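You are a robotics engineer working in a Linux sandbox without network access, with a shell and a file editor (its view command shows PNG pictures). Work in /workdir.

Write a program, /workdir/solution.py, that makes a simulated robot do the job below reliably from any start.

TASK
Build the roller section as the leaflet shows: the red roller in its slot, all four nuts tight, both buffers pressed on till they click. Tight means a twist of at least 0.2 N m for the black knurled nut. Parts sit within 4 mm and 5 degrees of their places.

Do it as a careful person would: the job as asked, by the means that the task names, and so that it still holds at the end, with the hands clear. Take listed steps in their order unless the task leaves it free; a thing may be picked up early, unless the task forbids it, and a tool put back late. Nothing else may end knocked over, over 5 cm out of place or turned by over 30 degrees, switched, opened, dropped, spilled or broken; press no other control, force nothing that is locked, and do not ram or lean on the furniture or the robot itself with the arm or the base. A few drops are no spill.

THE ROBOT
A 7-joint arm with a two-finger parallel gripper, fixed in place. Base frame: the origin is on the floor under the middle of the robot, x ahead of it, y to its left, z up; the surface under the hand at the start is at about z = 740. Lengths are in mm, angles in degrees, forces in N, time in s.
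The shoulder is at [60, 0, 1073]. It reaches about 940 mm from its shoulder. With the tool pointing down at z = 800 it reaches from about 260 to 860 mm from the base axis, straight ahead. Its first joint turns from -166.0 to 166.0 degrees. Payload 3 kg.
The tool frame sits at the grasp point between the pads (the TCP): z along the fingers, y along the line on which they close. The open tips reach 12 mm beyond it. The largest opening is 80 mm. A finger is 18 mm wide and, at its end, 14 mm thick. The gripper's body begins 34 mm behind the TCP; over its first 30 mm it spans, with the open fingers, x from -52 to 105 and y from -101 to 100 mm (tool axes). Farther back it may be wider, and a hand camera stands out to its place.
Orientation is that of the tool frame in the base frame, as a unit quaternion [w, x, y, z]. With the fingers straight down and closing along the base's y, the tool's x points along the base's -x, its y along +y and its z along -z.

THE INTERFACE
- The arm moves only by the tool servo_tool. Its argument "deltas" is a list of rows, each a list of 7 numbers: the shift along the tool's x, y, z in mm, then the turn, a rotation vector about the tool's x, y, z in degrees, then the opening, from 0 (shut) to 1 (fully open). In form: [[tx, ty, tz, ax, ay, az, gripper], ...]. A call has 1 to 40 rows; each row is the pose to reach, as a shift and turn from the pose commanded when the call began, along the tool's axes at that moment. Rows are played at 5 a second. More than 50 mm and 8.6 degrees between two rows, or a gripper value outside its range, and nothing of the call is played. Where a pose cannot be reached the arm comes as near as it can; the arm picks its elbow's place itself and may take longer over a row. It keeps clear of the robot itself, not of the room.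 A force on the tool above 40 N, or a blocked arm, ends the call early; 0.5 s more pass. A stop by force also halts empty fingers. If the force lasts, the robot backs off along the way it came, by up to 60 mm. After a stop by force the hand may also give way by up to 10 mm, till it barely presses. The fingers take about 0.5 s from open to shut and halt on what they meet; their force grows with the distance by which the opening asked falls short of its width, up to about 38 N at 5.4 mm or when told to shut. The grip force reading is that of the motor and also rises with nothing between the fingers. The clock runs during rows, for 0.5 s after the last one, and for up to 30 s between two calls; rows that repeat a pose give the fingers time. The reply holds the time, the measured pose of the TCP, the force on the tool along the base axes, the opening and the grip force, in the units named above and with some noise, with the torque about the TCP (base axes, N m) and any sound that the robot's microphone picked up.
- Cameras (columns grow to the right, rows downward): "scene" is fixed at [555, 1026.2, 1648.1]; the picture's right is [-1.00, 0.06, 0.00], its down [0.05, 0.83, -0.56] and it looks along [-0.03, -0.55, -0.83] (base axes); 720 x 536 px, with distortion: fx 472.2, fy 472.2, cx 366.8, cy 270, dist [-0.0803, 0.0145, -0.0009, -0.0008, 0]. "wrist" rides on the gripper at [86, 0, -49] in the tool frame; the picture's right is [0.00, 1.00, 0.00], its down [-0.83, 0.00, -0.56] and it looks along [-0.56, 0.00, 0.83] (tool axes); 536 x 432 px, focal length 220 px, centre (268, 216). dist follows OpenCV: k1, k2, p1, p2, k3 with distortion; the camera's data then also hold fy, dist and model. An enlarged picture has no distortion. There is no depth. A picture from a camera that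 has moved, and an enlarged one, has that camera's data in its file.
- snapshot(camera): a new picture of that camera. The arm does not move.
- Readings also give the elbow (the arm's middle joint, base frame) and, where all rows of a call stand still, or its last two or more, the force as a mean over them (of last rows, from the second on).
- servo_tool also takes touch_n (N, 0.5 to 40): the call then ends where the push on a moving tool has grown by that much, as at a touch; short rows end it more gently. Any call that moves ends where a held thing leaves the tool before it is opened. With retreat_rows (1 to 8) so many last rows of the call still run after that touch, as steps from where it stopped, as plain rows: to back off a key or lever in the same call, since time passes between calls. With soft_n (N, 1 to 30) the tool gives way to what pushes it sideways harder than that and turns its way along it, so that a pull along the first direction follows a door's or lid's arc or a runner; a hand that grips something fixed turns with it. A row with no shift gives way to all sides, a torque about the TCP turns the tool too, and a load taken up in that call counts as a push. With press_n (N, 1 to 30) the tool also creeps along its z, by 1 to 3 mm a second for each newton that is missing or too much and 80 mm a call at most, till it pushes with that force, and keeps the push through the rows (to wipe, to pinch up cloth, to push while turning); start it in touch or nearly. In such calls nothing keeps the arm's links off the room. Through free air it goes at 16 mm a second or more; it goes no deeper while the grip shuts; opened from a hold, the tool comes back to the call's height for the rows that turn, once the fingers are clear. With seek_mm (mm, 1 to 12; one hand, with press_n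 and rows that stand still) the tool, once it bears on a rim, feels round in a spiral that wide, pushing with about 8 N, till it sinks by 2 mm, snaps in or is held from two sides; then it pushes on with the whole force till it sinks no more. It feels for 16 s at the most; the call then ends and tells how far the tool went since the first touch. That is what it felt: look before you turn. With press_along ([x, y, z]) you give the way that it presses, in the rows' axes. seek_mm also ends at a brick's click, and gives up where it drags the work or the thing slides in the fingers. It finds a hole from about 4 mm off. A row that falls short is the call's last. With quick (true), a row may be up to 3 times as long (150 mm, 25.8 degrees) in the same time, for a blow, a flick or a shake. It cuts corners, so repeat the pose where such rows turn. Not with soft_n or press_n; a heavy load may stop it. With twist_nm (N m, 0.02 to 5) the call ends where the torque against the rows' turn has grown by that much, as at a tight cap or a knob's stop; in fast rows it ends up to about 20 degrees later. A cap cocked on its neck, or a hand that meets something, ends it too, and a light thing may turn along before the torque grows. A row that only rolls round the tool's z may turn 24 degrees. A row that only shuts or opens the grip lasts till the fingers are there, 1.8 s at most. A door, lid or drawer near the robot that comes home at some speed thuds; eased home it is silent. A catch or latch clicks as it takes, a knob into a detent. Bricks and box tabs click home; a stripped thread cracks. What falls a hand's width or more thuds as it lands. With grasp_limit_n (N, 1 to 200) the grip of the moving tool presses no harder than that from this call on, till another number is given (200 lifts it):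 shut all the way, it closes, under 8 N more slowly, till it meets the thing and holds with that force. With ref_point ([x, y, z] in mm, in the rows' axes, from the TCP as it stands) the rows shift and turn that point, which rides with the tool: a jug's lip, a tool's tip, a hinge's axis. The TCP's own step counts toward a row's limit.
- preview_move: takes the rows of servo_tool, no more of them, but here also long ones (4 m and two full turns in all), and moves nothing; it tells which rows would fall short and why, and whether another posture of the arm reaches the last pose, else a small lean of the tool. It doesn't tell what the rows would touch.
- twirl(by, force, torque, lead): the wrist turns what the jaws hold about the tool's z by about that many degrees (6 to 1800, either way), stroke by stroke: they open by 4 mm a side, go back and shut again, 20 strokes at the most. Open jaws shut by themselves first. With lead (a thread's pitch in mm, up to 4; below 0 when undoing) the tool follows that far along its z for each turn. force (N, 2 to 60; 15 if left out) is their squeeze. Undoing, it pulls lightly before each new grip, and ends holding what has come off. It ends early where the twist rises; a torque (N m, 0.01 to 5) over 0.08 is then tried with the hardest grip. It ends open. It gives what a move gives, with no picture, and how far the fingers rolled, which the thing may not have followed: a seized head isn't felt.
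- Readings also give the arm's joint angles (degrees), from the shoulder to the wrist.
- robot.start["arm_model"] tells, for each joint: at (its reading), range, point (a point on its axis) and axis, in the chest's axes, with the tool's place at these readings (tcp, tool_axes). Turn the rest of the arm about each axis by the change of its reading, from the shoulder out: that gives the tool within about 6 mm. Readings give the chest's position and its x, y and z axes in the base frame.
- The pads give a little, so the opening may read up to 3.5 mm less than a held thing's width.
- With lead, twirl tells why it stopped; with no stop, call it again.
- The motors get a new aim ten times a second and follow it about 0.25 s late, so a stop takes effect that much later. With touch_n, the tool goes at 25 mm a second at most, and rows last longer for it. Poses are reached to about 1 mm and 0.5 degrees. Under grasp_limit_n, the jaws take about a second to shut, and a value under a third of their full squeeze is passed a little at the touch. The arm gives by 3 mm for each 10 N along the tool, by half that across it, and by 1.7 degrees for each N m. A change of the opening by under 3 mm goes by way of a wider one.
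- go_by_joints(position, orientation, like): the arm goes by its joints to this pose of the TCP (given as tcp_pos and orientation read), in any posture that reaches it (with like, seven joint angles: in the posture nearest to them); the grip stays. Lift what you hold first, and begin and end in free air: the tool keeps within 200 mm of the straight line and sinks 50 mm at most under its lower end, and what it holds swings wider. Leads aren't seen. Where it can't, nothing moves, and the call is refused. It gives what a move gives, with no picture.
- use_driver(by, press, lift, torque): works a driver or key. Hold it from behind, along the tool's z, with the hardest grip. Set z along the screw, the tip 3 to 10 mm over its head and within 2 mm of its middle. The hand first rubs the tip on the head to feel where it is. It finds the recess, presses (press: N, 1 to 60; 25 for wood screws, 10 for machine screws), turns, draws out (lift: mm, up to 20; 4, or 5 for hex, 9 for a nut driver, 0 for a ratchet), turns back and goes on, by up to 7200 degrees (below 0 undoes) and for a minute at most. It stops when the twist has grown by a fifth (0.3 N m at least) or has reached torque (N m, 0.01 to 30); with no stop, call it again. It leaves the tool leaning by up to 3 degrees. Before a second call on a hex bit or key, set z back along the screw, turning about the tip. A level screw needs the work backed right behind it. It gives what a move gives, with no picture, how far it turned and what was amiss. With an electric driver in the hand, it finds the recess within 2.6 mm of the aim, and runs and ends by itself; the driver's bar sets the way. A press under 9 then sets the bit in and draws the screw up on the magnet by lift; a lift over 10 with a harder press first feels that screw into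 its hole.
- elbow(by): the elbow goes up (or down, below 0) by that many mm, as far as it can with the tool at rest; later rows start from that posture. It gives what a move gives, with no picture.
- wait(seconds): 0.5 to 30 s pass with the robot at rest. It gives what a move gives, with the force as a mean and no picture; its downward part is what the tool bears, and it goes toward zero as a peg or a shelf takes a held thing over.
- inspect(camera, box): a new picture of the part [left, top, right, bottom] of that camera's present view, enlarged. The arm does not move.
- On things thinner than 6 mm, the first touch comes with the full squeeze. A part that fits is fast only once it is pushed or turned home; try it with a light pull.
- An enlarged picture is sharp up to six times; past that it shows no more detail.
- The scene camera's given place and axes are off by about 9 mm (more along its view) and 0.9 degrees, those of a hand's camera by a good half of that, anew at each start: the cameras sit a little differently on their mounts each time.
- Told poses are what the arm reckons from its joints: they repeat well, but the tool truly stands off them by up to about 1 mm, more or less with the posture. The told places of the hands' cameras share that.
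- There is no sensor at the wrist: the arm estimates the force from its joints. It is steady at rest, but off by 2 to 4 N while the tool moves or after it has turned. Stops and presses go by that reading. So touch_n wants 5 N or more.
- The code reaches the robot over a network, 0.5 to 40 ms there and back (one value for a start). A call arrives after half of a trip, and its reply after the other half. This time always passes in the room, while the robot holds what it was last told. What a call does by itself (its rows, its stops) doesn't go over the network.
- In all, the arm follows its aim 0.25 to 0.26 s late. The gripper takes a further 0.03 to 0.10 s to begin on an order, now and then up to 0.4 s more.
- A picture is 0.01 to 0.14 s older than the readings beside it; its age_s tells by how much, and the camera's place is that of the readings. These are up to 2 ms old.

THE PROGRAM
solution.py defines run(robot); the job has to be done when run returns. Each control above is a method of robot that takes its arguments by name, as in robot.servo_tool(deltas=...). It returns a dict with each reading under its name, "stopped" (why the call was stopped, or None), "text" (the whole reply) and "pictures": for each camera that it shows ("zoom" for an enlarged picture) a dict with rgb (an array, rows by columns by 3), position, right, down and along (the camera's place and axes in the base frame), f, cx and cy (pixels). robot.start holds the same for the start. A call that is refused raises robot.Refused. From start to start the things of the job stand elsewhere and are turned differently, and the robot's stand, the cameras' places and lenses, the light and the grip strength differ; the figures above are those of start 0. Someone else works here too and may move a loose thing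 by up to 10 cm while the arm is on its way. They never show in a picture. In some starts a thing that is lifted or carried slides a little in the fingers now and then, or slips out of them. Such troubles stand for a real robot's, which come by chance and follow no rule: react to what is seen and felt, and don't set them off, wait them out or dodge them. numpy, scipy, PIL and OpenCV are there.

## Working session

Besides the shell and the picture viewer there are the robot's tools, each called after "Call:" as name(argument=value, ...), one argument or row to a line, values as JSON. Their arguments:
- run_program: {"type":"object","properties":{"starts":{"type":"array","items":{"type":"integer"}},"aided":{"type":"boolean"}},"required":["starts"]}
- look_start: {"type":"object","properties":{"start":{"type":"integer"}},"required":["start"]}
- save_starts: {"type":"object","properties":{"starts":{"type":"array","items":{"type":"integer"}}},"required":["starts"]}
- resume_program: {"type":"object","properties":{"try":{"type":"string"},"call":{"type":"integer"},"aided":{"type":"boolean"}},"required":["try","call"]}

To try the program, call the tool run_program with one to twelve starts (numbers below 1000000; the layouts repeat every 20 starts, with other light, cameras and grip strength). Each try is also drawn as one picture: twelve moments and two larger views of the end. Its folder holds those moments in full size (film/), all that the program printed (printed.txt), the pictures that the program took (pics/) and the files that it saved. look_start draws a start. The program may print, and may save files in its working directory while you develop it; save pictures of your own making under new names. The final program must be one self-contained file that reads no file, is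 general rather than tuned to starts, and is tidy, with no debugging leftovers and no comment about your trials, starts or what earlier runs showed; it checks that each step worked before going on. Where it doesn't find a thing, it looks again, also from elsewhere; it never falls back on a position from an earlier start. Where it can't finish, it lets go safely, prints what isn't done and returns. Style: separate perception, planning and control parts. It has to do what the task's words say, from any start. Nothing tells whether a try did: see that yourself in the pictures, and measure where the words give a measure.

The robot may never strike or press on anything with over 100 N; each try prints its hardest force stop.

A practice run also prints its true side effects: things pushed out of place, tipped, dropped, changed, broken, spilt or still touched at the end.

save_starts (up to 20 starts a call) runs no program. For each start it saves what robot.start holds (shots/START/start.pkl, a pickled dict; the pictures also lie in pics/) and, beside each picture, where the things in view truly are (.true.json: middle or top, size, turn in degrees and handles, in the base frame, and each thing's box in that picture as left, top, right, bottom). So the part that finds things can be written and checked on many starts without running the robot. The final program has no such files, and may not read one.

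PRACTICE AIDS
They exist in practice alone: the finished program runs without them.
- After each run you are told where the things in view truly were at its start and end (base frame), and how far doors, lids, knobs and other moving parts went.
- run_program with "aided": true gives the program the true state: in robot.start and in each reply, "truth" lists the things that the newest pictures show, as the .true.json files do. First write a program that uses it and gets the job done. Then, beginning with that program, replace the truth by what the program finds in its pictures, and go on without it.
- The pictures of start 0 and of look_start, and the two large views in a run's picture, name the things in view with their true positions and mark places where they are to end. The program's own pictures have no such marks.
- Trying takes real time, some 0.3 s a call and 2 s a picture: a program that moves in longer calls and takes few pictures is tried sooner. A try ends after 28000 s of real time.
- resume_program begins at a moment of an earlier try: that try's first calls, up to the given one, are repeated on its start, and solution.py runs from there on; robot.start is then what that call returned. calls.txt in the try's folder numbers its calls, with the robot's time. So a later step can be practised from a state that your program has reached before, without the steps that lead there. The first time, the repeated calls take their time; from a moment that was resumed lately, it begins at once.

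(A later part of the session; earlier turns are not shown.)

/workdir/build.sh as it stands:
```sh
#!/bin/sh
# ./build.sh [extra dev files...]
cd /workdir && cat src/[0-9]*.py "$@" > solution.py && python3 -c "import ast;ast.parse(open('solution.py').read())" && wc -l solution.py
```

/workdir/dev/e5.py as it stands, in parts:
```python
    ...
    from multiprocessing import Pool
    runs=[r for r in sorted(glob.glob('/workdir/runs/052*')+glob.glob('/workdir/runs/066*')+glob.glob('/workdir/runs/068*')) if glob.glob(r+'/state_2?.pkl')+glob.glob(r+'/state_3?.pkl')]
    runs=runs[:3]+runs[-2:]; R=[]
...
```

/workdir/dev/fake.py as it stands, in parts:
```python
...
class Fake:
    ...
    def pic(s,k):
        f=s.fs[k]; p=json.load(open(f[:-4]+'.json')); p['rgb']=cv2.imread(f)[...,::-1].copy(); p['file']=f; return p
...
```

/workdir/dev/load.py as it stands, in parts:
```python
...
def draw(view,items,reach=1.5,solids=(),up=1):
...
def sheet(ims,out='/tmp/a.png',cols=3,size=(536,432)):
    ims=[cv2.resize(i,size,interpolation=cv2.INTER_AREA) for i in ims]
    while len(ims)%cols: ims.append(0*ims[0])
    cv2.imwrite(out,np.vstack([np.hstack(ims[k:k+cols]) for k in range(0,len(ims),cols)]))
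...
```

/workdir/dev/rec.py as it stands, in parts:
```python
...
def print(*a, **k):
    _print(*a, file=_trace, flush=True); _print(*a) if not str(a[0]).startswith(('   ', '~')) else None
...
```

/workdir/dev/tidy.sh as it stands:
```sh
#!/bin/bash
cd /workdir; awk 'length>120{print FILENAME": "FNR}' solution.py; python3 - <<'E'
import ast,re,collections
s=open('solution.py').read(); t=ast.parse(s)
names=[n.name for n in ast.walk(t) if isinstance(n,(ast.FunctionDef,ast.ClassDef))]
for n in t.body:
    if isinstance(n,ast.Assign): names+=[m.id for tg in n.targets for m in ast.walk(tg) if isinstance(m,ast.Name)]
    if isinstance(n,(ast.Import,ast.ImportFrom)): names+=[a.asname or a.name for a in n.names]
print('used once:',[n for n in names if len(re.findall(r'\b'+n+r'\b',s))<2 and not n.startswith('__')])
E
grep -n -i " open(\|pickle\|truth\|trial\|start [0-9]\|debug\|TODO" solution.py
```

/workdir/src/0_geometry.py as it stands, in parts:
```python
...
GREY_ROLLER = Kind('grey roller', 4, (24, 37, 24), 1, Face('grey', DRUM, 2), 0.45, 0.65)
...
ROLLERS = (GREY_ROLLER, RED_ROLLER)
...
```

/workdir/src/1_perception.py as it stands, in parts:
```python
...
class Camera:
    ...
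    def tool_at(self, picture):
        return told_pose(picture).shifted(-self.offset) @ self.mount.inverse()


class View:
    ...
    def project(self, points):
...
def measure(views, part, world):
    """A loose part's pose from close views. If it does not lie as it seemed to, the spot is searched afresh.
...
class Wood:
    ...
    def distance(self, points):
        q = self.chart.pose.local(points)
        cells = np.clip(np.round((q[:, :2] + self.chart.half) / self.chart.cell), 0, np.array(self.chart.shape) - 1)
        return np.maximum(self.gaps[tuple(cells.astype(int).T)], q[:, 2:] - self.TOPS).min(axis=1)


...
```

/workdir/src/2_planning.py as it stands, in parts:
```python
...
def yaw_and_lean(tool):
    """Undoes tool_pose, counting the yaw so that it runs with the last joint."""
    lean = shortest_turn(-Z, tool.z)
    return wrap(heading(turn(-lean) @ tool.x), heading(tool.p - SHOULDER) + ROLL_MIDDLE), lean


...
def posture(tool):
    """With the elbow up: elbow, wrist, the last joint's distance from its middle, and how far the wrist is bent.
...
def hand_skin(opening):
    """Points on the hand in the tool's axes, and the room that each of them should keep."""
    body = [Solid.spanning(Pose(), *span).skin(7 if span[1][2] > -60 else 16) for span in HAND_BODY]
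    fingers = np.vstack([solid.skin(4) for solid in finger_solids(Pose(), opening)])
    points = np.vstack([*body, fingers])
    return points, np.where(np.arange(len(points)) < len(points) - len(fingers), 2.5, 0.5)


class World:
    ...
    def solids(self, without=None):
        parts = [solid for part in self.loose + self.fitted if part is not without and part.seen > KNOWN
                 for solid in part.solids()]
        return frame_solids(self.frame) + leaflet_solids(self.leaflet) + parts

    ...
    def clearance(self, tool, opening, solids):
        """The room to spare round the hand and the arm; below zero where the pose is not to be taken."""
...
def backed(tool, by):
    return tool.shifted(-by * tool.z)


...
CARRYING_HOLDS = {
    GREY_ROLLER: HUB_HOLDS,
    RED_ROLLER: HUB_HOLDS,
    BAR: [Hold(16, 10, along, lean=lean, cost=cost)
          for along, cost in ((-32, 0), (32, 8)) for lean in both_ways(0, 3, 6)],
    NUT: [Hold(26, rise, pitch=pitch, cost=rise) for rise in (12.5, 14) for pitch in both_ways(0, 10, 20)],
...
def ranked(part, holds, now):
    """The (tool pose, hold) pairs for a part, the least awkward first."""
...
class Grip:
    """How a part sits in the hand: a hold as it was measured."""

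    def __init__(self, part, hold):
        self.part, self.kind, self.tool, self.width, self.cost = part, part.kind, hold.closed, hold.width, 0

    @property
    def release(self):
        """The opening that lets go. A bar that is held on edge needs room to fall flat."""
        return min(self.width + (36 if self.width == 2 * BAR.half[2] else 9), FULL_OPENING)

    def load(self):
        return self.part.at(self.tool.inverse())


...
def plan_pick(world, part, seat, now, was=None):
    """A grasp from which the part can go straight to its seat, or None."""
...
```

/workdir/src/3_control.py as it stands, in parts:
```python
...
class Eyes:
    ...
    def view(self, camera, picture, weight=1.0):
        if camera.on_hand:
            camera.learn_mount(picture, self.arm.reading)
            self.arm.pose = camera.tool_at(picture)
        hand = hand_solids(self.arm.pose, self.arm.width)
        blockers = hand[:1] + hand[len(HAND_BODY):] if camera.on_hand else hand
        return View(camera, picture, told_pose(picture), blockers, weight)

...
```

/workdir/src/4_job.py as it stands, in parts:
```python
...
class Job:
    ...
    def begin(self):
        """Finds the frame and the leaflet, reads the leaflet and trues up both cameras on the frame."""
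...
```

```bash
cd /workdir/dev && cat > e6.py <<'E'
from fake import *
ims=[]
for run,n,cs in (('073_start52066',52066,(113,115)),('072_start267',267,(112,114))):
    r=Fake('/workdir/runs/'+run,n); j=Job(r); j.begin(); w=j.world
    R=[p for p in w.loose if p.kind is GREY_ROLLER]
    print(run,[(p.pose.p,p.pose.y,round(p.seen,2)) for p in R])
    T=np.array([827,170,770.]) if n!=267 else np.array([705,-464,770.])
    V=[]
    for c in cs:
        p=r.pic(r.pc.index(c)); cam=j.eyes.wrist; j.arm.reading=cam.tool_at(p); V.append(j.eyes.view(cam,p))
    part=min(R,key=lambda p:np.linalg.norm((V[0].project(p.pose.p)-V[0].size/2)))
    w.loose=[p for p in w.loose if p.kind not in ROLLERS or p is part]; w.fitted=[s.part for s in j.seats[:4]]
    f=measure(V,part,w); print('measured',f.pose.p,f.pose.y,f.seen); part.pose=f.pose
    ims+=[draw(v,[(f.pose,f.kind.faces)]) for v in V]
    print(plan_pick(w,part,j.seats[4],j.arm.pose))
    for tool,hold in ranked(part,CARRYING_HOLDS[part.kind],j.arm.pose)[:6]:
        a=posture(tool); skin,keep=hand_skin(80)
        print(tool.p,yaw_and_lean(tool),a and a[2:],[round(w.clearance(backed(tool,b),80,w.solids(without=part)),1) for b in (0,12,35,70)],w.wood.distance(tool(skin)).min())
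sheet(ims,cols=4,size=(480,387))
E
python e6.py
```

```text
073_start52066 [(array([778.98, 217.35, 771.28]), array([-0.7 , -0.71,  0.02]), np.float64(0.82)), (array([599.44, 185.28, 771.52]), array([-0.7 , -0.71,  0.03]), np.float64(0.79)), (array([826.81, 168.97, 769.63]), array([-0.7 , -0.71, -0.  ]), np.float64(0.74)), (array([699.27,  93.14, 784.54]), array([-0.67, -0.71,  0.23]), np.float64(0.54))]
measured [599.44 185.28 771.52] [-0.7  -0.71  0.  ] 0.0
<Grasp object at 0x7faa9d551550>
[599.44 185.28 790.02] (np.float64(315.3639757707027), array([ 0., -0.,  0.])) (np.float64(71.40848251462359), np.float64(27.17079801322669)) [np.float64(15.4), np.float64(17.5), np.float64(22.4), np.float64(35.2)] 25.80252655216468
[599.44 185.28 790.02] (np.float64(135.36397577070275), array([-0.,  0.,  0.])) (np.float64(-108.59151748537641), np.float64(27.170798013226708)) [np.float64(15.4), np.float64(17.5), np.float64(22.4), np.float64(35.2)] 25.80252655216468
[598.76 184.59 790.  ] (np.float64(315.3639757707027), array([ 2.13, -2.11,  0.  ])) (np.float64(74.46574570016588), np.float64(22.995364248113287)) [np.float64(16.8), np.float64(16.8), np.float64(18.8), np.float64(28.4)] 23.326725624094927
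[600.12 185.96 790.  ] (np.float64(315.3639757707028), array([-2.13,  2.11,  0.  ])) (np.float64(69.06504440572206), np.float64(31.414273078011018)) [np.float64(10.0), np.float64(19.5), np.float64(27.1), np.float64(42.5)] 23.36744666572241
[602.85 181.91 789.39] (np.float64(315.3639757707027), array([10.54, 10.67, -0.  ])) (np.float64(90.34836999503375), np.float64(40.72710072126905)) [np.float64(21.0), np.float64(32.9), np.float64(44.0), np.float64(59.4)] 23.25091152240831
[596.03 188.64 789.39] (np.float64(315.3639757707027), array([-10.54, -10.67,   0.  ])) (np.float64(39.89246971210309), np.float64(22.853180922846146)) [np.float64(1.1), np.float64(1.3), np.float64(8.4), np.float64(24.9)] 23.260552085273602
072_start267 [(array([ 555.47, -290.85,  770.31]), array([-1.  , -0.  , -0.02]), np.float64(0.85)), (array([ 705.56, -462.56,  770.15]), array([-1., -0., -0.]), np.float64(0.83)), (array([ 705.84, -394.65,  770.41]), array([-1.  , -0.  , -0.01]), np.float64(0.83)), (array([708.27, 100.66, 805.2 ]), array([-1.  , -0.01, -0.  ]), np.float64(0.52))]
measured [706.34 106.82 796.99] [-1.    0.01  0.  ] 0.3023255813953488
<Grasp object at 0x7faa9d78ae90>
[706.34 106.82 815.49] (np.float64(269.4086681971363), array([-0.,  0.,  0.])) (np.float64(35.023933471179134), np.float64(39.034153227208215)) [np.float64(-2.9), np.float64(9.1), np.float64(32.1), np.float64(67.1)] 58.665000915527344
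[705.37 106.83 815.47] (np.float64(269.4086681971363), array([-0.03, -3.  ,  0.  ])) (np.float64(34.20958419069518), np.float64(34.2778927738718)) [np.float64(-3.4), np.float64(6.5), np.float64(29.5), np.float64(64.5)] 56.23278806683032
[706.29 102.04 814.86] (np.float64(269.4086681971363), array([15.  , -0.15,  0.  ])) (np.float64(56.089186209507716), np.float64(38.87834850434108)) [np.float64(-3.6), np.float64(7.1), np.float64(30.0), np.float64(65.0)] 56.54237578998316
[706.39 111.61 814.86] (np.float64(269.4086681971363), array([-15.  ,   0.15,   0.  ])) (np.float64(17.441017738127698), np.float64(46.50872920705389)) [np.float64(-1.7), np.float64(9.5), np.float64(29.5), np.float64(61.6)] 55.80000305175781
[707.31 106.81 815.47] (np.float64(269.4086681971363), array([ 0.03,  3.  , -0.  ])) (np.float64(35.66875356917757), np.float64(43.80770073184075)) [np.float64(-3.2), np.float64(6.7), np.float64(29.6), np.float64(64.6)] 56.2533706714297
[706.34 106.82 815.49] (np.float64(89.40866819713634), array([-0.,  0.,  0.])) (np.float64(-144.9760665288208), np.float64(39.03415322720822)) [np.float64(-2.9), np.float64(9.1), np.float64(32.1), np.float64(67.1)] 58.665000915527344
```

View /tmp/a.png

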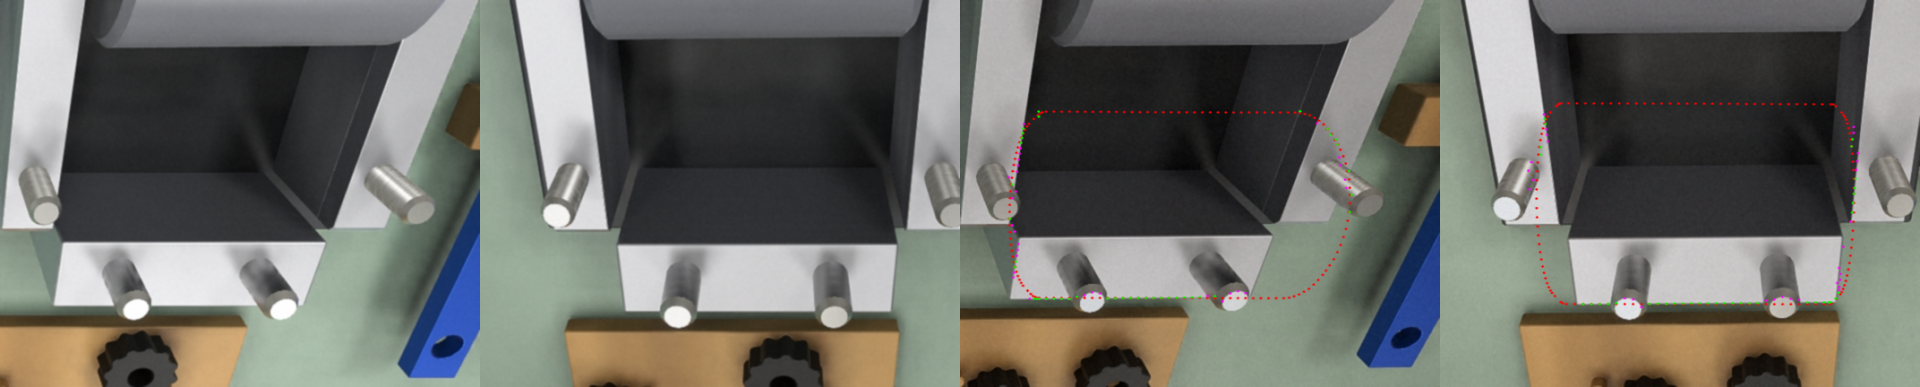

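```bash
cd /workdir && ./build.sh && dev/tidy.sh; wc -l solution.py src/*.py; mkdir -p backup/src_074 && cp src/*.py backup/src_074/ && cp solution.py backup/solution_074.py; diff backup/solution_071.py solution.py
```

```text
1971 solution.py
used once: []
  1971 solution.py
   295 src/0_geometry.py
   446 src/1_perception.py
   553 src/2_planning.py
   157 src/3_control.py
   520 src/4_job.py
  3942 total
606c606,607
<     One cross edge of the frame can pass for the next, so the fit is begun at several places along it."""
---
>     One cross edge of the frame can pass for the next, and one end for the other, so the fit is begun at several
>     places along it and both ways round."""
608,609c609,610
<     for by in (0, 7, -7):
<         pose, camera.correction = upright((*frame(X * by)[:2], BENCH_Z), heading(frame.x)), correction
---
>     for by, turned in itertools.product((0, 7, -7), (0, 180)):
>         pose, camera.correction = upright((*frame(X * by)[:2], BENCH_Z), heading(frame.x) + turned), correction
769a771,775
> def plumb(tool):
>     """The tool at the same place and yaw, but pointing straight down."""
>     return tool_pose(tool.p, yaw_and_lean(tool)[0])
> 
> 
895c901,902
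<         """Poses to pass on the way from start to goal. load is a carried part, posed in the tool's axes."""
---
>         """Poses to pass on the way from start to goal. load is a carried part, posed in the tool's axes.
>         A slanting tool is set upright for the way if there is room for that."""
913a921
>             ways[:0] = [[*stops[:2], *map(plumb, stops[1:-1]), *stops[-2:]] for stops in ways]
```

Call:
run_program(
  starts=[5062,301,307,314,300,302,303,304,305,306,308,309],
)

```text
start 5062: the program ran to its end; ended at 1288 s after 803 calls; force stops 0; side effects: none; picture: runs/078_start5062/film.png
truly, at the start (base frame, mm): grey drum roller middle [695.0, 90.0, 770.0], turned 135.0 degrees; grey drum roller middle [599.0, 186.0, 770.0], turned 135.0 degrees; grey drum roller middle [827.0, 170.0, 770.0], turned 135.0 degrees; red brake roller middle [647.0, 138.0, 770.0], turned 135.0 degrees; grey drum roller middle [779.0, 218.0, 770.0], turned 135.0 degrees; blue keeper bar middle [427.0, 415.0, 758.0], turned 130.0 degrees; blue keeper bar middle [393.0, 379.0, 758.0], turned 135.0 degrees; black knurled nut middle [381.0, 650.0, 753.0], turned 132.0 degrees; black knurled nut middle [355.0, 690.0, 753.0], turned 141.0 degrees; yellow end buffer middle [304.0, 748.0, 768.0], turned 134.0 degrees; black knurled nut middle [340.0, 629.0, 753.0], turned 135.0 degrees; black knurled nut middle [301.0, 668.0, 753.0], turned 135.0 degrees; yellow end buffer middle [253.0, 695.0, 768.0], turned 133.0 degrees; leaflet middle [333.0, 219.0, 873.0], turned 133.0 degrees
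truly, at the end (base frame, mm): grey drum roller middle [650.0, 349.0, 782.0], turned 135.0 degrees; grey drum roller middle [605.0, 394.0, 782.0], turned 135.0 degrees; grey drum roller middle [560.0, 439.0, 782.0], turned 135.0 degrees; red brake roller middle [515.0, 484.0, 782.0], turned 135.0 degrees; grey drum roller middle [469.0, 530.0, 782.0], turned 135.0 degrees; blue keeper bar middle [591.0, 471.0, 790.0], turned 135.0 degrees; blue keeper bar middle [527.0, 406.0, 790.0], turned 135.0 degrees; black knurled nut middle [722.0, 339.0, 800.0], turned 108.0 degrees; black knurled nut middle [459.0, 602.0, 800.0], turned 115.0 degrees; yellow end buffer middle [422.0, 602.0, 810.0], turned 134.0 degrees; black knurled nut middle [658.0, 275.0, 800.0], turned 112.0 degrees; black knurled nut middle [395.0, 538.0, 800.0], turned 107.0 degrees; yellow end buffer middle [395.0, 576.0, 810.0], turned 86.0 degrees; leaflet middle [333.0, 219.0, 873.0], turned 133.0 degrees
buffer 2: the buffer is not where it was
The roller section is built.

start 301: the program ran to its end; ended at 1156 s after 712 calls; force stops 0; side effects: none; picture: runs/078_start301/film.png
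truly, at the start (base frame, mm): grey drum roller middle [555.0, -428.0, 770.0], turned 90.0 degrees; grey drum roller middle [555.0, -292.0, 770.0], turned 90.0 degrees; grey drum roller middle [705.0, -464.0, 770.0], turned 90.0 degrees; red brake roller middle [555.0, -360.0, 770.0], turned 90.0 degrees; grey drum roller middle [705.0, -396.0, 770.0], turned 90.0 degrees; blue keeper bar middle [591.0, 23.0, 758.0], turned 87.0 degrees; blue keeper bar middle [535.0, 29.0, 758.0], turned 88.0 degrees; black knurled nut middle [754.0, 217.0, 753.0], turned 85.0 degrees; black knurled nut middle [729.0, 274.0, 753.0], turned 95.0 degrees; yellow end buffer middle [758.0, 325.0, 768.0], turned 81.0 degrees; black knurled nut middle [702.0, 206.0, 753.0], turned 91.0 degrees; black knurled nut middle [685.0, 260.0, 753.0], turned 90.0 degrees; yellow end buffer middle [692.0, 330.0, 768.0], turned 83.0 degrees; leaflet middle [392.0, -70.0, 873.0], turned 89.0 degrees
truly, at the end (base frame, mm): grey drum roller middle [706.0, -213.0, 782.0], turned 90.0 degrees; grey drum roller middle [706.0, -149.0, 782.0], turned 90.0 degrees; grey drum roller middle [706.0, -85.0, 782.0], turned 90.0 degrees; red brake roller middle [706.0, -21.0, 782.0], turned 90.0 degrees; grey drum roller middle [706.0, 43.0, 782.0], turned 90.0 degrees; blue keeper bar middle [751.0, -85.0, 790.0], turned 90.0 degrees; blue keeper bar middle [659.0, -85.0, 790.0], turned 90.0 degrees; black knurled nut middle [750.0, -271.0, 800.0], turned 64.0 degrees; black knurled nut middle [750.0, 101.0, 800.0], turned 75.0 degrees; yellow end buffer middle [724.0, 128.0, 810.0], turned 90.0 degrees; black knurled nut middle [660.0, -271.0, 800.0], turned 55.0 degrees; black knurled nut middle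 [660.0, 101.0, 800.0], turned 69.0 degrees; yellow end buffer middle [686.0, 128.0, 810.0], turned 128.0 degrees; leaflet middle [392.0, -70.0, 873.0], turned 89.0 degrees
The roller section is built.

start 307: the program ran to its end; ended at 1194 s after 711 calls; force stops 0; side effects: none; picture: runs/078_start307/film.png
truly, at the start (base frame, mm): grey drum roller middle [555.0, -428.0, 770.0], turned 90.0 degrees; grey drum roller middle [555.0, -292.0, 770.0], turned 90.0 degrees; grey drum roller middle [705.0, -464.0, 770.0], turned 90.0 degrees; red brake roller middle [555.0, -360.0, 770.0], turned 90.0 degrees; grey drum roller middle [705.0, -396.0, 770.0], turned 90.0 degrees; blue keeper bar middle [589.0, -9.0, 758.0], turned 90.0 degrees; blue keeper bar middle [513.0, 21.0, 744.0], turned 91.0 degrees; black knurled nut middle [728.0, 214.0, 753.0], turned 95.0 degrees; black knurled nut middle [745.0, 260.0, 753.0], turned 90.0 degrees; yellow end buffer middle [759.0, 325.0, 768.0], turned 90.0 degrees; black knurled nut middle [685.0, 204.0, 753.0], turned 90.0 degrees; black knurled nut middle [685.0, 260.0, 753.0], turned 90.0 degrees; yellow end buffer middle [698.0, 306.0, 768.0], turned 112.0 degrees; leaflet middle [388.0, -67.0, 873.0], turned 90.0 degrees
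truly, at the end (base frame, mm): grey drum roller middle [706.0, -213.0, 782.0], turned 90.0 degrees; grey drum roller middle [706.0, -149.0, 782.0], turned 90.0 degrees; grey drum roller middle [706.0, -85.0, 782.0], turned 90.0 degrees; red brake roller middle [706.0, -21.0, 782.0], turned 90.0 degrees; grey drum roller middle [706.0, 43.0, 782.0], turned 90.0 degrees; blue keeper bar middle [751.0, -84.0, 790.0], turned 90.0 degrees; blue keeper bar middle [660.0, -85.0, 790.0], turned 90.0 degrees; black knurled nut middle [750.0, 101.0, 800.0], turned 75.0 degrees; black knurled nut middle [750.0, -271.0, 800.0], turned 73.0 degrees; yellow end buffer middle [724.0, 128.0, 810.0], turned 90.0 degrees; black knurled nut middle [660.0, -271.0, 800.0], turned 71.0 degrees; black knurled nut middle [660.0, 101.0, 800.0], turned 72.0 degrees; yellow end buffer middle [686.0, 128.0, 810.0], turned 158.0 degrees; leaflet middle [388.0, -67.0, 873.0], turned 90.0 degrees
The roller section is built.

start 314: the program ran to its end; ended at 1168 s after 724 calls; force stops 0; side effects: none; picture: runs/078_start314/film.png
truly, at the start (base frame, mm): grey drum roller middle [555.0, -428.0, 770.0], turned 90.0 degrees; grey drum roller middle [555.0, -292.0, 770.0], turned 90.0 degrees; grey drum roller middle [705.0, -464.0, 770.0], turned 90.0 degrees; red brake roller middle [555.0, -360.0, 770.0], turned 90.0 degrees; grey drum roller middle [705.0, -396.0, 770.0], turned 90.0 degrees; blue keeper bar middle [598.0, -10.0, 758.0], turned 90.0 degrees; blue keeper bar middle [551.0, -4.0, 758.0], turned 91.0 degrees; black knurled nut middle [732.0, 216.0, 753.0], turned 88.0 degrees; black knurled nut middle [745.0, 260.0, 753.0], turned 90.0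 degrees; yellow end buffer middle [725.0, 303.0, 768.0], turned 90.0 degrees; black knurled nut middle [673.0, 218.0, 753.0], turned 86.0 degrees; black knurled nut middle [685.0, 260.0, 753.0], turned 90.0 degrees; yellow end buffer middle [670.0, 301.0, 768.0], turned 93.0 degrees; leaflet middle [396.0, -85.0, 873.0], turned 90.0 degrees
truly, at the end (base frame, mm): grey drum roller middle [706.0, -213.0, 782.0], turned 90.0 degrees; grey drum roller middle [706.0, -149.0, 782.0], turned 90.0 degrees; grey drum roller middle [706.0, -85.0, 782.0], turned 90.0 degrees; red brake roller middle [706.0, -21.0, 782.0], turned 90.0 degrees; grey drum roller middle [706.0, 43.0, 782.0], turned 90.0 degrees; blue keeper bar middle [751.0, -85.0, 790.0], turned 90.0 degrees; blue keeper bar middle [660.0, -85.0, 790.0], turned 90.0 degrees; black knurled nut middle [750.0, -271.0, 800.0], turned 69.0 degrees; black knurled nut middle [750.0, 101.0, 800.0], turned 73.0 degrees; yellow end buffer middle [724.0, 128.0, 810.0], turned 90.0 degrees; black knurled nut middle [660.0, -271.0, 800.0], turned 68.0 degrees; black knurled nut middle [660.0, 101.0, 800.0], turned 72.0 degrees; yellow end buffer middle [686.0, 128.0, 810.0], turned 49.0 degrees; leaflet middle [396.0, -85.0, 873.0], turned 90.0 degrees
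The roller section is built.

start 300: the program ran to its end; ended at 1204 s after 730 calls; force stops 0; side effects: none; picture: runs/078_start300/film.png
truly, at the start (base frame, mm): grey drum roller middle [695.0, 90.0, 770.0], turned 135.0 degrees; grey drum roller middle [599.0, 186.0, 770.0], turned 135.0 degrees; grey drum roller middle [827.0, 170.0, 770.0], turned 135.0 degrees; red brake roller middle [647.0, 138.0, 770.0], turned 135.0 degrees; grey drum roller middle [779.0, 218.0, 770.0], turned 135.0 degrees; blue keeper bar middle [430.0, 416.0, 758.0], turned 135.0 degrees; blue keeper bar middle [386.0, 376.0, 758.0], turned 132.0 degrees; black knurled nut middle [383.0, 671.0, 753.0], turned 135.0 degrees; black knurled nut middle [343.0, 711.0, 753.0], turned 135.0 degrees; yellow end buffer middle [286.0, 739.0, 768.0], turned 131.0 degrees; black knurled nut middle [343.0, 612.0, 753.0], turned 138.0 degrees; black knurled nut middle [313.0, 652.0, 753.0], turned 143.0 degrees; yellow end buffer middle [260.0, 706.0, 768.0], turned 130.0 degrees; leaflet middle [296.0, 268.0, 873.0], turned 135.0 degrees
truly, at the end (base frame, mm): grey drum roller middle [650.0, 348.0, 782.0], turned 135.0 degrees; grey drum roller middle [605.0, 394.0, 782.0], turned 135.0 degrees; grey drum roller middle [559.0, 440.0, 782.0], turned 135.0 degrees; red brake roller middle [514.0, 484.0, 782.0], turned 135.0 degrees; grey drum roller middle [469.0, 530.0, 782.0], turned 135.0 degrees; blue keeper bar middle [591.0, 471.0, 790.0], turned 135.0 degrees; blue keeper bar middle [526.0, 407.0, 790.0], turned 135.0 degrees; black knurled nut middle [722.0, 339.0, 800.0], turned 113.0 degrees; black knurled nut middle [459.0, 602.0, 800.0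], turned 114.0 degrees; yellow end buffer middle [421.0, 602.0, 810.0], turned 132.0 degrees; black knurled nut middle [658.0, 275.0, 800.0], turned 116.0 degrees; black knurled nut middle [395.0, 538.0, 800.0], turned 120.0 degrees; yellow end buffer middle [395.0, 576.0, 810.0], turned 85.0 degrees; leaflet middle [296.0, 268.0, 873.0], turned 135.0 degrees
The roller section is built.

start 302: the program ran to its end; ended at 1202 s after 757 calls; force stops 0; side effects: none; picture: runs/078_start302/film.png
truly, at the start (base frame, mm): grey drum roller middle [695.0, 90.0, 770.0], turned 135.0 degrees; grey drum roller middle [599.0, 186.0, 770.0], turned 135.0 degrees; grey drum roller middle [827.0, 170.0, 770.0], turned 135.0 degrees; red brake roller middle [647.0, 138.0, 770.0], turned 135.0 degrees; grey drum roller middle [779.0, 218.0, 770.0], turned 135.0 degrees; blue keeper bar middle [427.0, 415.0, 758.0], turned 130.0 degrees; blue keeper bar middle [393.0, 379.0, 758.0], turned 135.0 degrees; black knurled nut middle [381.0, 650.0, 753.0], turned 132.0 degrees; black knurled nut middle [354.0, 690.0, 753.0], turned 141.0 degrees; yellow end buffer middle [303.0, 749.0, 768.0], turned 134.0 degrees; black knurled nut middle [340.0, 629.0, 753.0], turned 135.0 degrees; black knurled nut middle [301.0, 668.0, 753.0], turned 135.0 degrees; yellow end buffer middle [253.0, 695.0, 768.0], turned 133.0 degrees; leaflet middle [333.0, 219.0, 873.0], turned 134.0 degrees
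truly, at the end (base frame, mm): grey drum roller middle [649.0, 348.0, 782.0], turned 135.0 degrees; grey drum roller middle [605.0, 393.0, 782.0], turned 135.0 degrees; grey drum roller middle [559.0, 439.0, 782.0], turned 135.0 degrees; red brake roller middle [513.0, 484.0, 782.0], turned 135.0 degrees; grey drum roller middle [469.0, 529.0, 782.0], turned 135.0 degrees; blue keeper bar middle [592.0, 471.0, 790.0], turned 135.0 degrees; blue keeper bar middle [527.0, 406.0, 790.0], turned 135.0 degrees; black knurled nut middle [722.0, 339.0, 800.0], turned 110.0 degrees; black knurled nut middle [459.0, 602.0, 800.0], turned 119.0 degrees; yellow end buffer middle [421.0, 602.0, 810.0], turned 135.0 degrees; black knurled nut middle [658.0, 275.0, 800.0], turned 114.0 degrees; black knurled nut middle [395.0, 538.0, 800.0], turned 114.0 degrees; yellow end buffer middle [395.0, 576.0, 810.0], turned 88.0 degrees; leaflet middle [333.0, 219.0, 873.0], turned 134.0 degrees
The roller section is built.

start 303: the program ran to its end; ended at 1357 s after 810 calls; force stops 0; side effects: none; picture: runs/078_start303/film.png
truly, at the start (base frame, mm): grey drum roller middle [695.0, 90.0, 770.0], turned 135.0 degrees; grey drum roller middle [599.0, 186.0, 770.0], turned 135.0 degrees; grey drum roller middle [827.0, 170.0, 770.0], turned 135.0 degrees; red brake roller middle [647.0, 138.0, 770.0], turned 135.0 degrees; grey drum roller middle [779.0, 218.0, 770.0], turned 135.0 degrees; blue keeper bar middle [436.0, 429.0, 758.0], turned 135.0 degrees; blue keeper bar middle [387.0, 369.0, 758.0], turned 135.0 degrees; black knurled nut middle [383.0, 671.0, 753.0], turned 135.0 degrees; black knurled nut middle [359.0, 709.0, 753.0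], turned 135.0 degrees; yellow end buffer middle [320.0, 747.0, 768.0], turned 132.0 degrees; black knurled nut middle [337.0, 612.0, 753.0], turned 137.0 degrees; black knurled nut middle [294.0, 684.0, 753.0], turned 136.0 degrees; yellow end buffer middle [273.0, 730.0, 768.0], turned 131.0 degrees; leaflet middle [297.0, 271.0, 873.0], turned 134.0 degrees
truly, at the end (base frame, mm): grey drum roller middle [650.0, 348.0, 782.0], turned 135.0 degrees; grey drum roller middle [605.0, 394.0, 782.0], turned 135.0 degrees; grey drum roller middle [560.0, 439.0, 782.0], turned 135.0 degrees; red brake roller middle [514.0, 484.0, 782.0], turned 135.0 degrees; grey drum roller middle [469.0, 530.0, 782.0], turned 135.0 degrees; blue keeper bar middle [591.0, 471.0, 790.0], turned 135.0 degrees; blue keeper bar middle [527.0, 406.0, 790.0], turned 135.0 degrees; black knurled nut middle [722.0, 339.0, 800.0], turned 115.0 degrees; black knurled nut middle [459.0, 602.0, 800.0], turned 115.0 degrees; yellow end buffer middle [422.0, 602.0, 810.0], turned 132.0 degrees; black knurled nut middle [658.0, 275.0, 800.0], turned 115.0 degrees; black knurled nut middle [395.0, 538.0, 800.0], turned 118.0 degrees; yellow end buffer middle [395.0, 576.0, 810.0], turned 176.0 degrees; leaflet middle [297.0, 271.0, 873.0], turned 134.0 degrees
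bar 2: the part slipped out of the fingers
buffer 2: the buffer is not where it was
The roller section is built.

start 304: the program ran to its end; ended at 1194 s after 713 calls; force stops 0; side effects: none; picture: runs/078_start304/film.png
truly, at the start (base frame, mm): grey drum roller middle [695.0, 90.0, 770.0], turned 135.0 degrees; grey drum roller middle [599.0, 186.0, 770.0], turned 135.0 degrees; grey drum roller middle [827.0, 170.0, 770.0], turned 135.0 degrees; red brake roller middle [647.0, 138.0, 770.0], turned 135.0 degrees; grey drum roller middle [779.0, 218.0, 770.0], turned 135.0 degrees; blue keeper bar middle [417.0, 445.0, 758.0], turned 132.0 degrees; blue keeper bar middle [361.0, 390.0, 758.0], turned 132.0 degrees; black knurled nut middle [383.0, 671.0, 753.0], turned 135.0 degrees; black knurled nut middle [341.0, 695.0, 753.0], turned 124.0 degrees; yellow end buffer middle [320.0, 748.0, 768.0], turned 138.0 degrees; black knurled nut middle [355.0, 623.0, 753.0], turned 135.0 degrees; black knurled nut middle [301.0, 668.0, 753.0], turned 135.0 degrees; yellow end buffer middle [272.0, 717.0, 768.0], turned 136.0 degrees; leaflet middle [340.0, 220.0, 873.0], turned 135.0 degrees
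truly, at the end (base frame, mm): grey drum roller middle [650.0, 349.0, 782.0], turned 135.0 degrees; grey drum roller middle [605.0, 394.0, 782.0], turned 135.0 degrees; grey drum roller middle [559.0, 440.0, 782.0], turned 135.0 degrees; red brake roller middle [514.0, 484.0, 782.0], turned 135.0 degrees; grey drum roller middle [469.0, 530.0, 782.0], turned 135.0 degrees; blue keeper bar middle [591.0, 471.0, 790.0], turned 135.0 degrees; blue keeper bar middle [526.0, 406.0, 790.0], turned 135.0 degrees; black knurled nut middle [722.0, 339.0, 800.0], turned 115.0 degrees; black knurled nut middle [459.0, 602.0, 800.0], turned 105.0 degrees; yellow end buffer middle [421.0, 602.0, 810.0], turned 138.0 degrees; black knurled nut middle [658.0, 275.0, 800.0], turned 115.0 degrees; black knurled nut middle [395.0, 538.0, 800.0], turned 115.0 degrees; yellow end buffer middle [395.0, 576.0, 810.0], turned 90.0 degrees; leaflet middle [340.0, 220.0, 873.0], turned 135.0 degrees
The roller section is built.

start 305: the program ran to its end; ended at 1219 s after 758 calls; force stops 0; side effects: none; picture: runs/078_start305/film.png
truly, at the start (base frame, mm): grey drum roller middle [695.0, 90.0, 770.0], turned 135.0 degrees; grey drum roller middle [599.0, 186.0, 770.0], turned 135.0 degrees; grey drum roller middle [827.0, 170.0, 770.0], turned 135.0 degrees; red brake roller middle [647.0, 138.0, 770.0], turned 135.0 degrees; grey drum roller middle [779.0, 218.0, 770.0], turned 135.0 degrees; blue keeper bar middle [436.0, 417.0, 758.0], turned 138.0 degrees; blue keeper bar middle [393.0, 373.0, 758.0], turned 135.0 degrees; black knurled nut middle [383.0, 671.0, 753.0], turned 135.0 degrees; black knurled nut middle [337.0, 727.0, 753.0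], turned 131.0 degrees; yellow end buffer middle [289.0, 743.0, 768.0], turned 131.0 degrees; black knurled nut middle [340.0, 629.0, 753.0], turned 135.0 degrees; black knurled nut middle [301.0, 668.0, 753.0], turned 135.0 degrees; yellow end buffer middle [274.0, 700.0, 768.0], turned 139.0 degrees; leaflet middle [340.0, 220.0, 873.0], turned 135.0 degrees
truly, at the end (base frame, mm): grey drum roller middle [650.0, 348.0, 782.0], turned 135.0 degrees; grey drum roller middle [605.0, 394.0, 782.0], turned 135.0 degrees; grey drum roller middle [560.0, 439.0, 782.0], turned 135.0 degrees; red brake roller middle [514.0, 484.0, 782.0], turned 135.0 degrees; grey drum roller middle [469.0, 530.0, 782.0], turned 135.0 degrees; blue keeper bar middle [591.0, 471.0, 790.0], turned 135.0 degrees; blue keeper bar middle [526.0, 406.0, 790.0], turned 135.0 degrees; black knurled nut middle [722.0, 339.0, 800.0], turned 113.0 degrees; black knurled nut middle [459.0, 602.0, 800.0], turned 106.0 degrees; yellow end buffer middle [422.0, 602.0, 810.0], turned 131.0 degrees; black knurled nut middle [658.0, 275.0, 800.0], turned 113.0 degrees; black knurled nut middle [395.0, 538.0, 800.0], turned 113.0 degrees; yellow end buffer middle [395.0, 576.0, 810.0], turned -176.0 degrees; leaflet middle [340.0, 220.0, 873.0], turned 135.0 degrees
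The roller section is built.

start 306: the program ran to its end; ended at 1225 s after 760 calls; force stops 1, the hardest at 40 N; side effects: none; picture: runs/078_start306/film.png
truly, at the start (base frame, mm): grey drum roller middle [695.0, 90.0, 770.0], turned 135.0 degrees; grey drum roller middle [599.0, 186.0, 770.0], turned 135.0 degrees; grey drum roller middle [827.0, 170.0, 770.0], turned 135.0 degrees; red brake roller middle [647.0, 138.0, 770.0], turned 135.0 degrees; grey drum roller middle [779.0, 218.0, 770.0], turned 135.0 degrees; blue keeper bar middle [430.0, 416.0, 758.0], turned 135.0 degrees; blue keeper bar middle [391.0, 377.0, 758.0], turned 135.0 degrees; black knurled nut middle [386.0, 687.0, 753.0], turned 133.0 degrees; black knurled nut middle [332.0, 723.0, 753.0], turned 133.0 degrees; yellow end buffer middle [290.0, 757.0, 768.0], turned 135.0 degrees; black knurled nut middle [357.0, 629.0, 753.0], turned 130.0 degrees; black knurled nut middle [315.0, 651.0, 753.0], turned 145.0 degrees; yellow end buffer middle [258.0, 693.0, 768.0], turned 149.0 degrees; leaflet middle [304.0, 253.0, 873.0], turned 137.0 degrees
truly, at the end (base frame, mm): grey drum roller middle [650.0, 349.0, 782.0], turned 135.0 degrees; grey drum roller middle [605.0, 394.0, 782.0], turned 135.0 degrees; grey drum roller middle [559.0, 439.0, 782.0], turned 135.0 degrees; red brake roller middle [514.0, 484.0, 782.0], turned 135.0 degrees; grey drum roller middle [469.0, 530.0, 782.0], turned 135.0 degrees; blue keeper bar middle [591.0, 471.0, 790.0], turned 135.0 degrees; blue keeper bar middle [528.0, 406.0, 790.0], turned 135.0 degrees; black knurled nut middle [722.0, 339.0, 800.0], turned 95.0 degrees; black knurled nut middle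 [459.0, 602.0, 800.0], turned 109.0 degrees; yellow end buffer middle [422.0, 602.0, 810.0], turned 137.0 degrees; black knurled nut middle [658.0, 275.0, 800.0], turned 107.0 degrees; black knurled nut middle [395.0, 538.0, 800.0], turned 120.0 degrees; yellow end buffer middle [395.0, 576.0, 810.0], turned 104.0 degrees; leaflet middle [304.0, 253.0, 873.0], turned 137.0 degrees
The roller section is built.

start 308: the program ran to its end; ended at 1196 s after 737 calls; force stops 0; side effects: none; picture: runs/078_start308/film.png
truly, at the start (base frame, mm): grey drum roller middle [695.0, 90.0, 770.0], turned 135.0 degrees; grey drum roller middle [599.0, 186.0, 770.0], turned 135.0 degrees; grey drum roller middle [827.0, 170.0, 770.0], turned 135.0 degrees; red brake roller middle [647.0, 138.0, 770.0], turned 135.0 degrees; grey drum roller middle [779.0, 218.0, 770.0], turned 135.0 degrees; blue keeper bar middle [422.0, 417.0, 758.0], turned 132.0 degrees; blue keeper bar middle [392.0, 369.0, 758.0], turned 136.0 degrees; black knurled nut middle [368.0, 661.0, 753.0], turned 129.0 degrees; black knurled nut middle [343.0, 711.0, 753.0], turned 135.0 degrees; yellow end buffer middle [297.0, 729.0, 768.0], turned 138.0 degrees; black knurled nut middle [336.0, 613.0, 753.0], turned 129.0 degrees; black knurled nut middle [315.0, 679.0, 753.0], turned 137.0 degrees; yellow end buffer middle [261.0, 708.0, 768.0], turned 135.0 degrees; leaflet middle [297.0, 258.0, 873.0], turned 134.0 degrees
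truly, at the end (base frame, mm): grey drum roller middle [650.0, 349.0, 782.0], turned 135.0 degrees; grey drum roller middle [605.0, 394.0, 782.0], turned 135.0 degrees; grey drum roller middle [560.0, 439.0, 782.0], turned 135.0 degrees; red brake roller middle [514.0, 485.0, 782.0], turned 135.0 degrees; grey drum roller middle [469.0, 530.0, 782.0], turned 135.0 degrees; blue keeper bar middle [591.0, 471.0, 790.0], turned 135.0 degrees; blue keeper bar middle [527.0, 406.0, 790.0], turned 135.0 degrees; black knurled nut middle [459.0, 602.0, 800.0], turned 110.0 degrees; black knurled nut middle [722.0, 339.0, 800.0], turned 114.0 degrees; yellow end buffer middle [422.0, 602.0, 810.0], turned 139.0 degrees; black knurled nut middle [395.0, 538.0, 800.0], turned 110.0 degrees; black knurled nut middle [658.0, 275.0, 800.0], turned 117.0 degrees; yellow end buffer middle [395.0, 576.0, 810.0], turned 179.0 degrees; leaflet middle [297.0, 258.0, 873.0], turned 134.0 degrees
The roller section is built.

start 309: the program ran to its end; ended at 1182 s after 734 calls; force stops 0; side effects: none; picture: runs/078_start309/film.png
truly, at the start (base frame, mm): grey drum roller middle [695.0, 90.0, 770.0], turned 135.0 degrees; grey drum roller middle [599.0, 186.0, 770.0], turned 135.0 degrees; grey drum roller middle [827.0, 170.0, 770.0], turned 135.0 degrees; red brake roller middle [647.0, 138.0, 770.0], turned 135.0 degrees; grey drum roller middle [779.0, 218.0, 770.0], turned 135.0 degrees; blue keeper bar middle [435.0, 417.0, 758.0], turned 133.0 degrees; blue keeper bar middle [401.0, 382.0, 758.0], turned 136.0 degrees; black knurled nut middle [375.0, 657.0, 753.0], turned 131.0 degrees; black knurled nut middle [337.0, 695.0, 753.0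], turned 143.0 degrees; yellow end buffer middle [286.0, 753.0, 768.0], turned 142.0 degrees; black knurled nut middle [340.0, 612.0, 753.0], turned 129.0 degrees; black knurled nut middle [301.0, 668.0, 753.0], turned 135.0 degrees; yellow end buffer middle [275.0, 700.0, 768.0], turned 139.0 degrees; leaflet middle [340.0, 220.0, 873.0], turned 135.0 degrees
truly, at the end (base frame, mm): grey drum roller middle [650.0, 348.0, 782.0], turned 135.0 degrees; grey drum roller middle [604.0, 394.0, 782.0], turned 135.0 degrees; grey drum roller middle [559.0, 439.0, 782.0], turned 135.0 degrees; red brake roller middle [514.0, 484.0, 782.0], turned 135.0 degrees; grey drum roller middle [469.0, 530.0, 782.0], turned 135.0 degrees; blue keeper bar middle [591.0, 471.0, 790.0], turned 135.0 degrees; blue keeper bar middle [527.0, 407.0, 790.0], turned 135.0 degrees; black knurled nut middle [722.0, 339.0, 800.0], turned 112.0 degrees; black knurled nut middle [459.0, 602.0, 800.0], turned 124.0 degrees; yellow end buffer middle [422.0, 602.0, 810.0], turned 141.0 degrees; black knurled nut middle [658.0, 275.0, 800.0], turned 110.0 degrees; black knurled nut middle [395.0, 538.0, 800.0], turned 115.0 degrees; yellow end buffer middle [395.0, 576.0, 810.0], turned 93.0 degrees; leaflet middle [340.0, 220.0, 873.0], turned 135.0 degrees
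The roller section is built.
```

```bash
cd /workdir; ls runs/078_start306 | head; cat runs/078_start306/printed.txt; grep -n -i -E "force|stop|block" runs/078_start306/calls.txt | cut -c1-260 | head -60
```

```text
calls.txt
film
film.png
pics
printed.txt
solution.py
The roller section is built.
```

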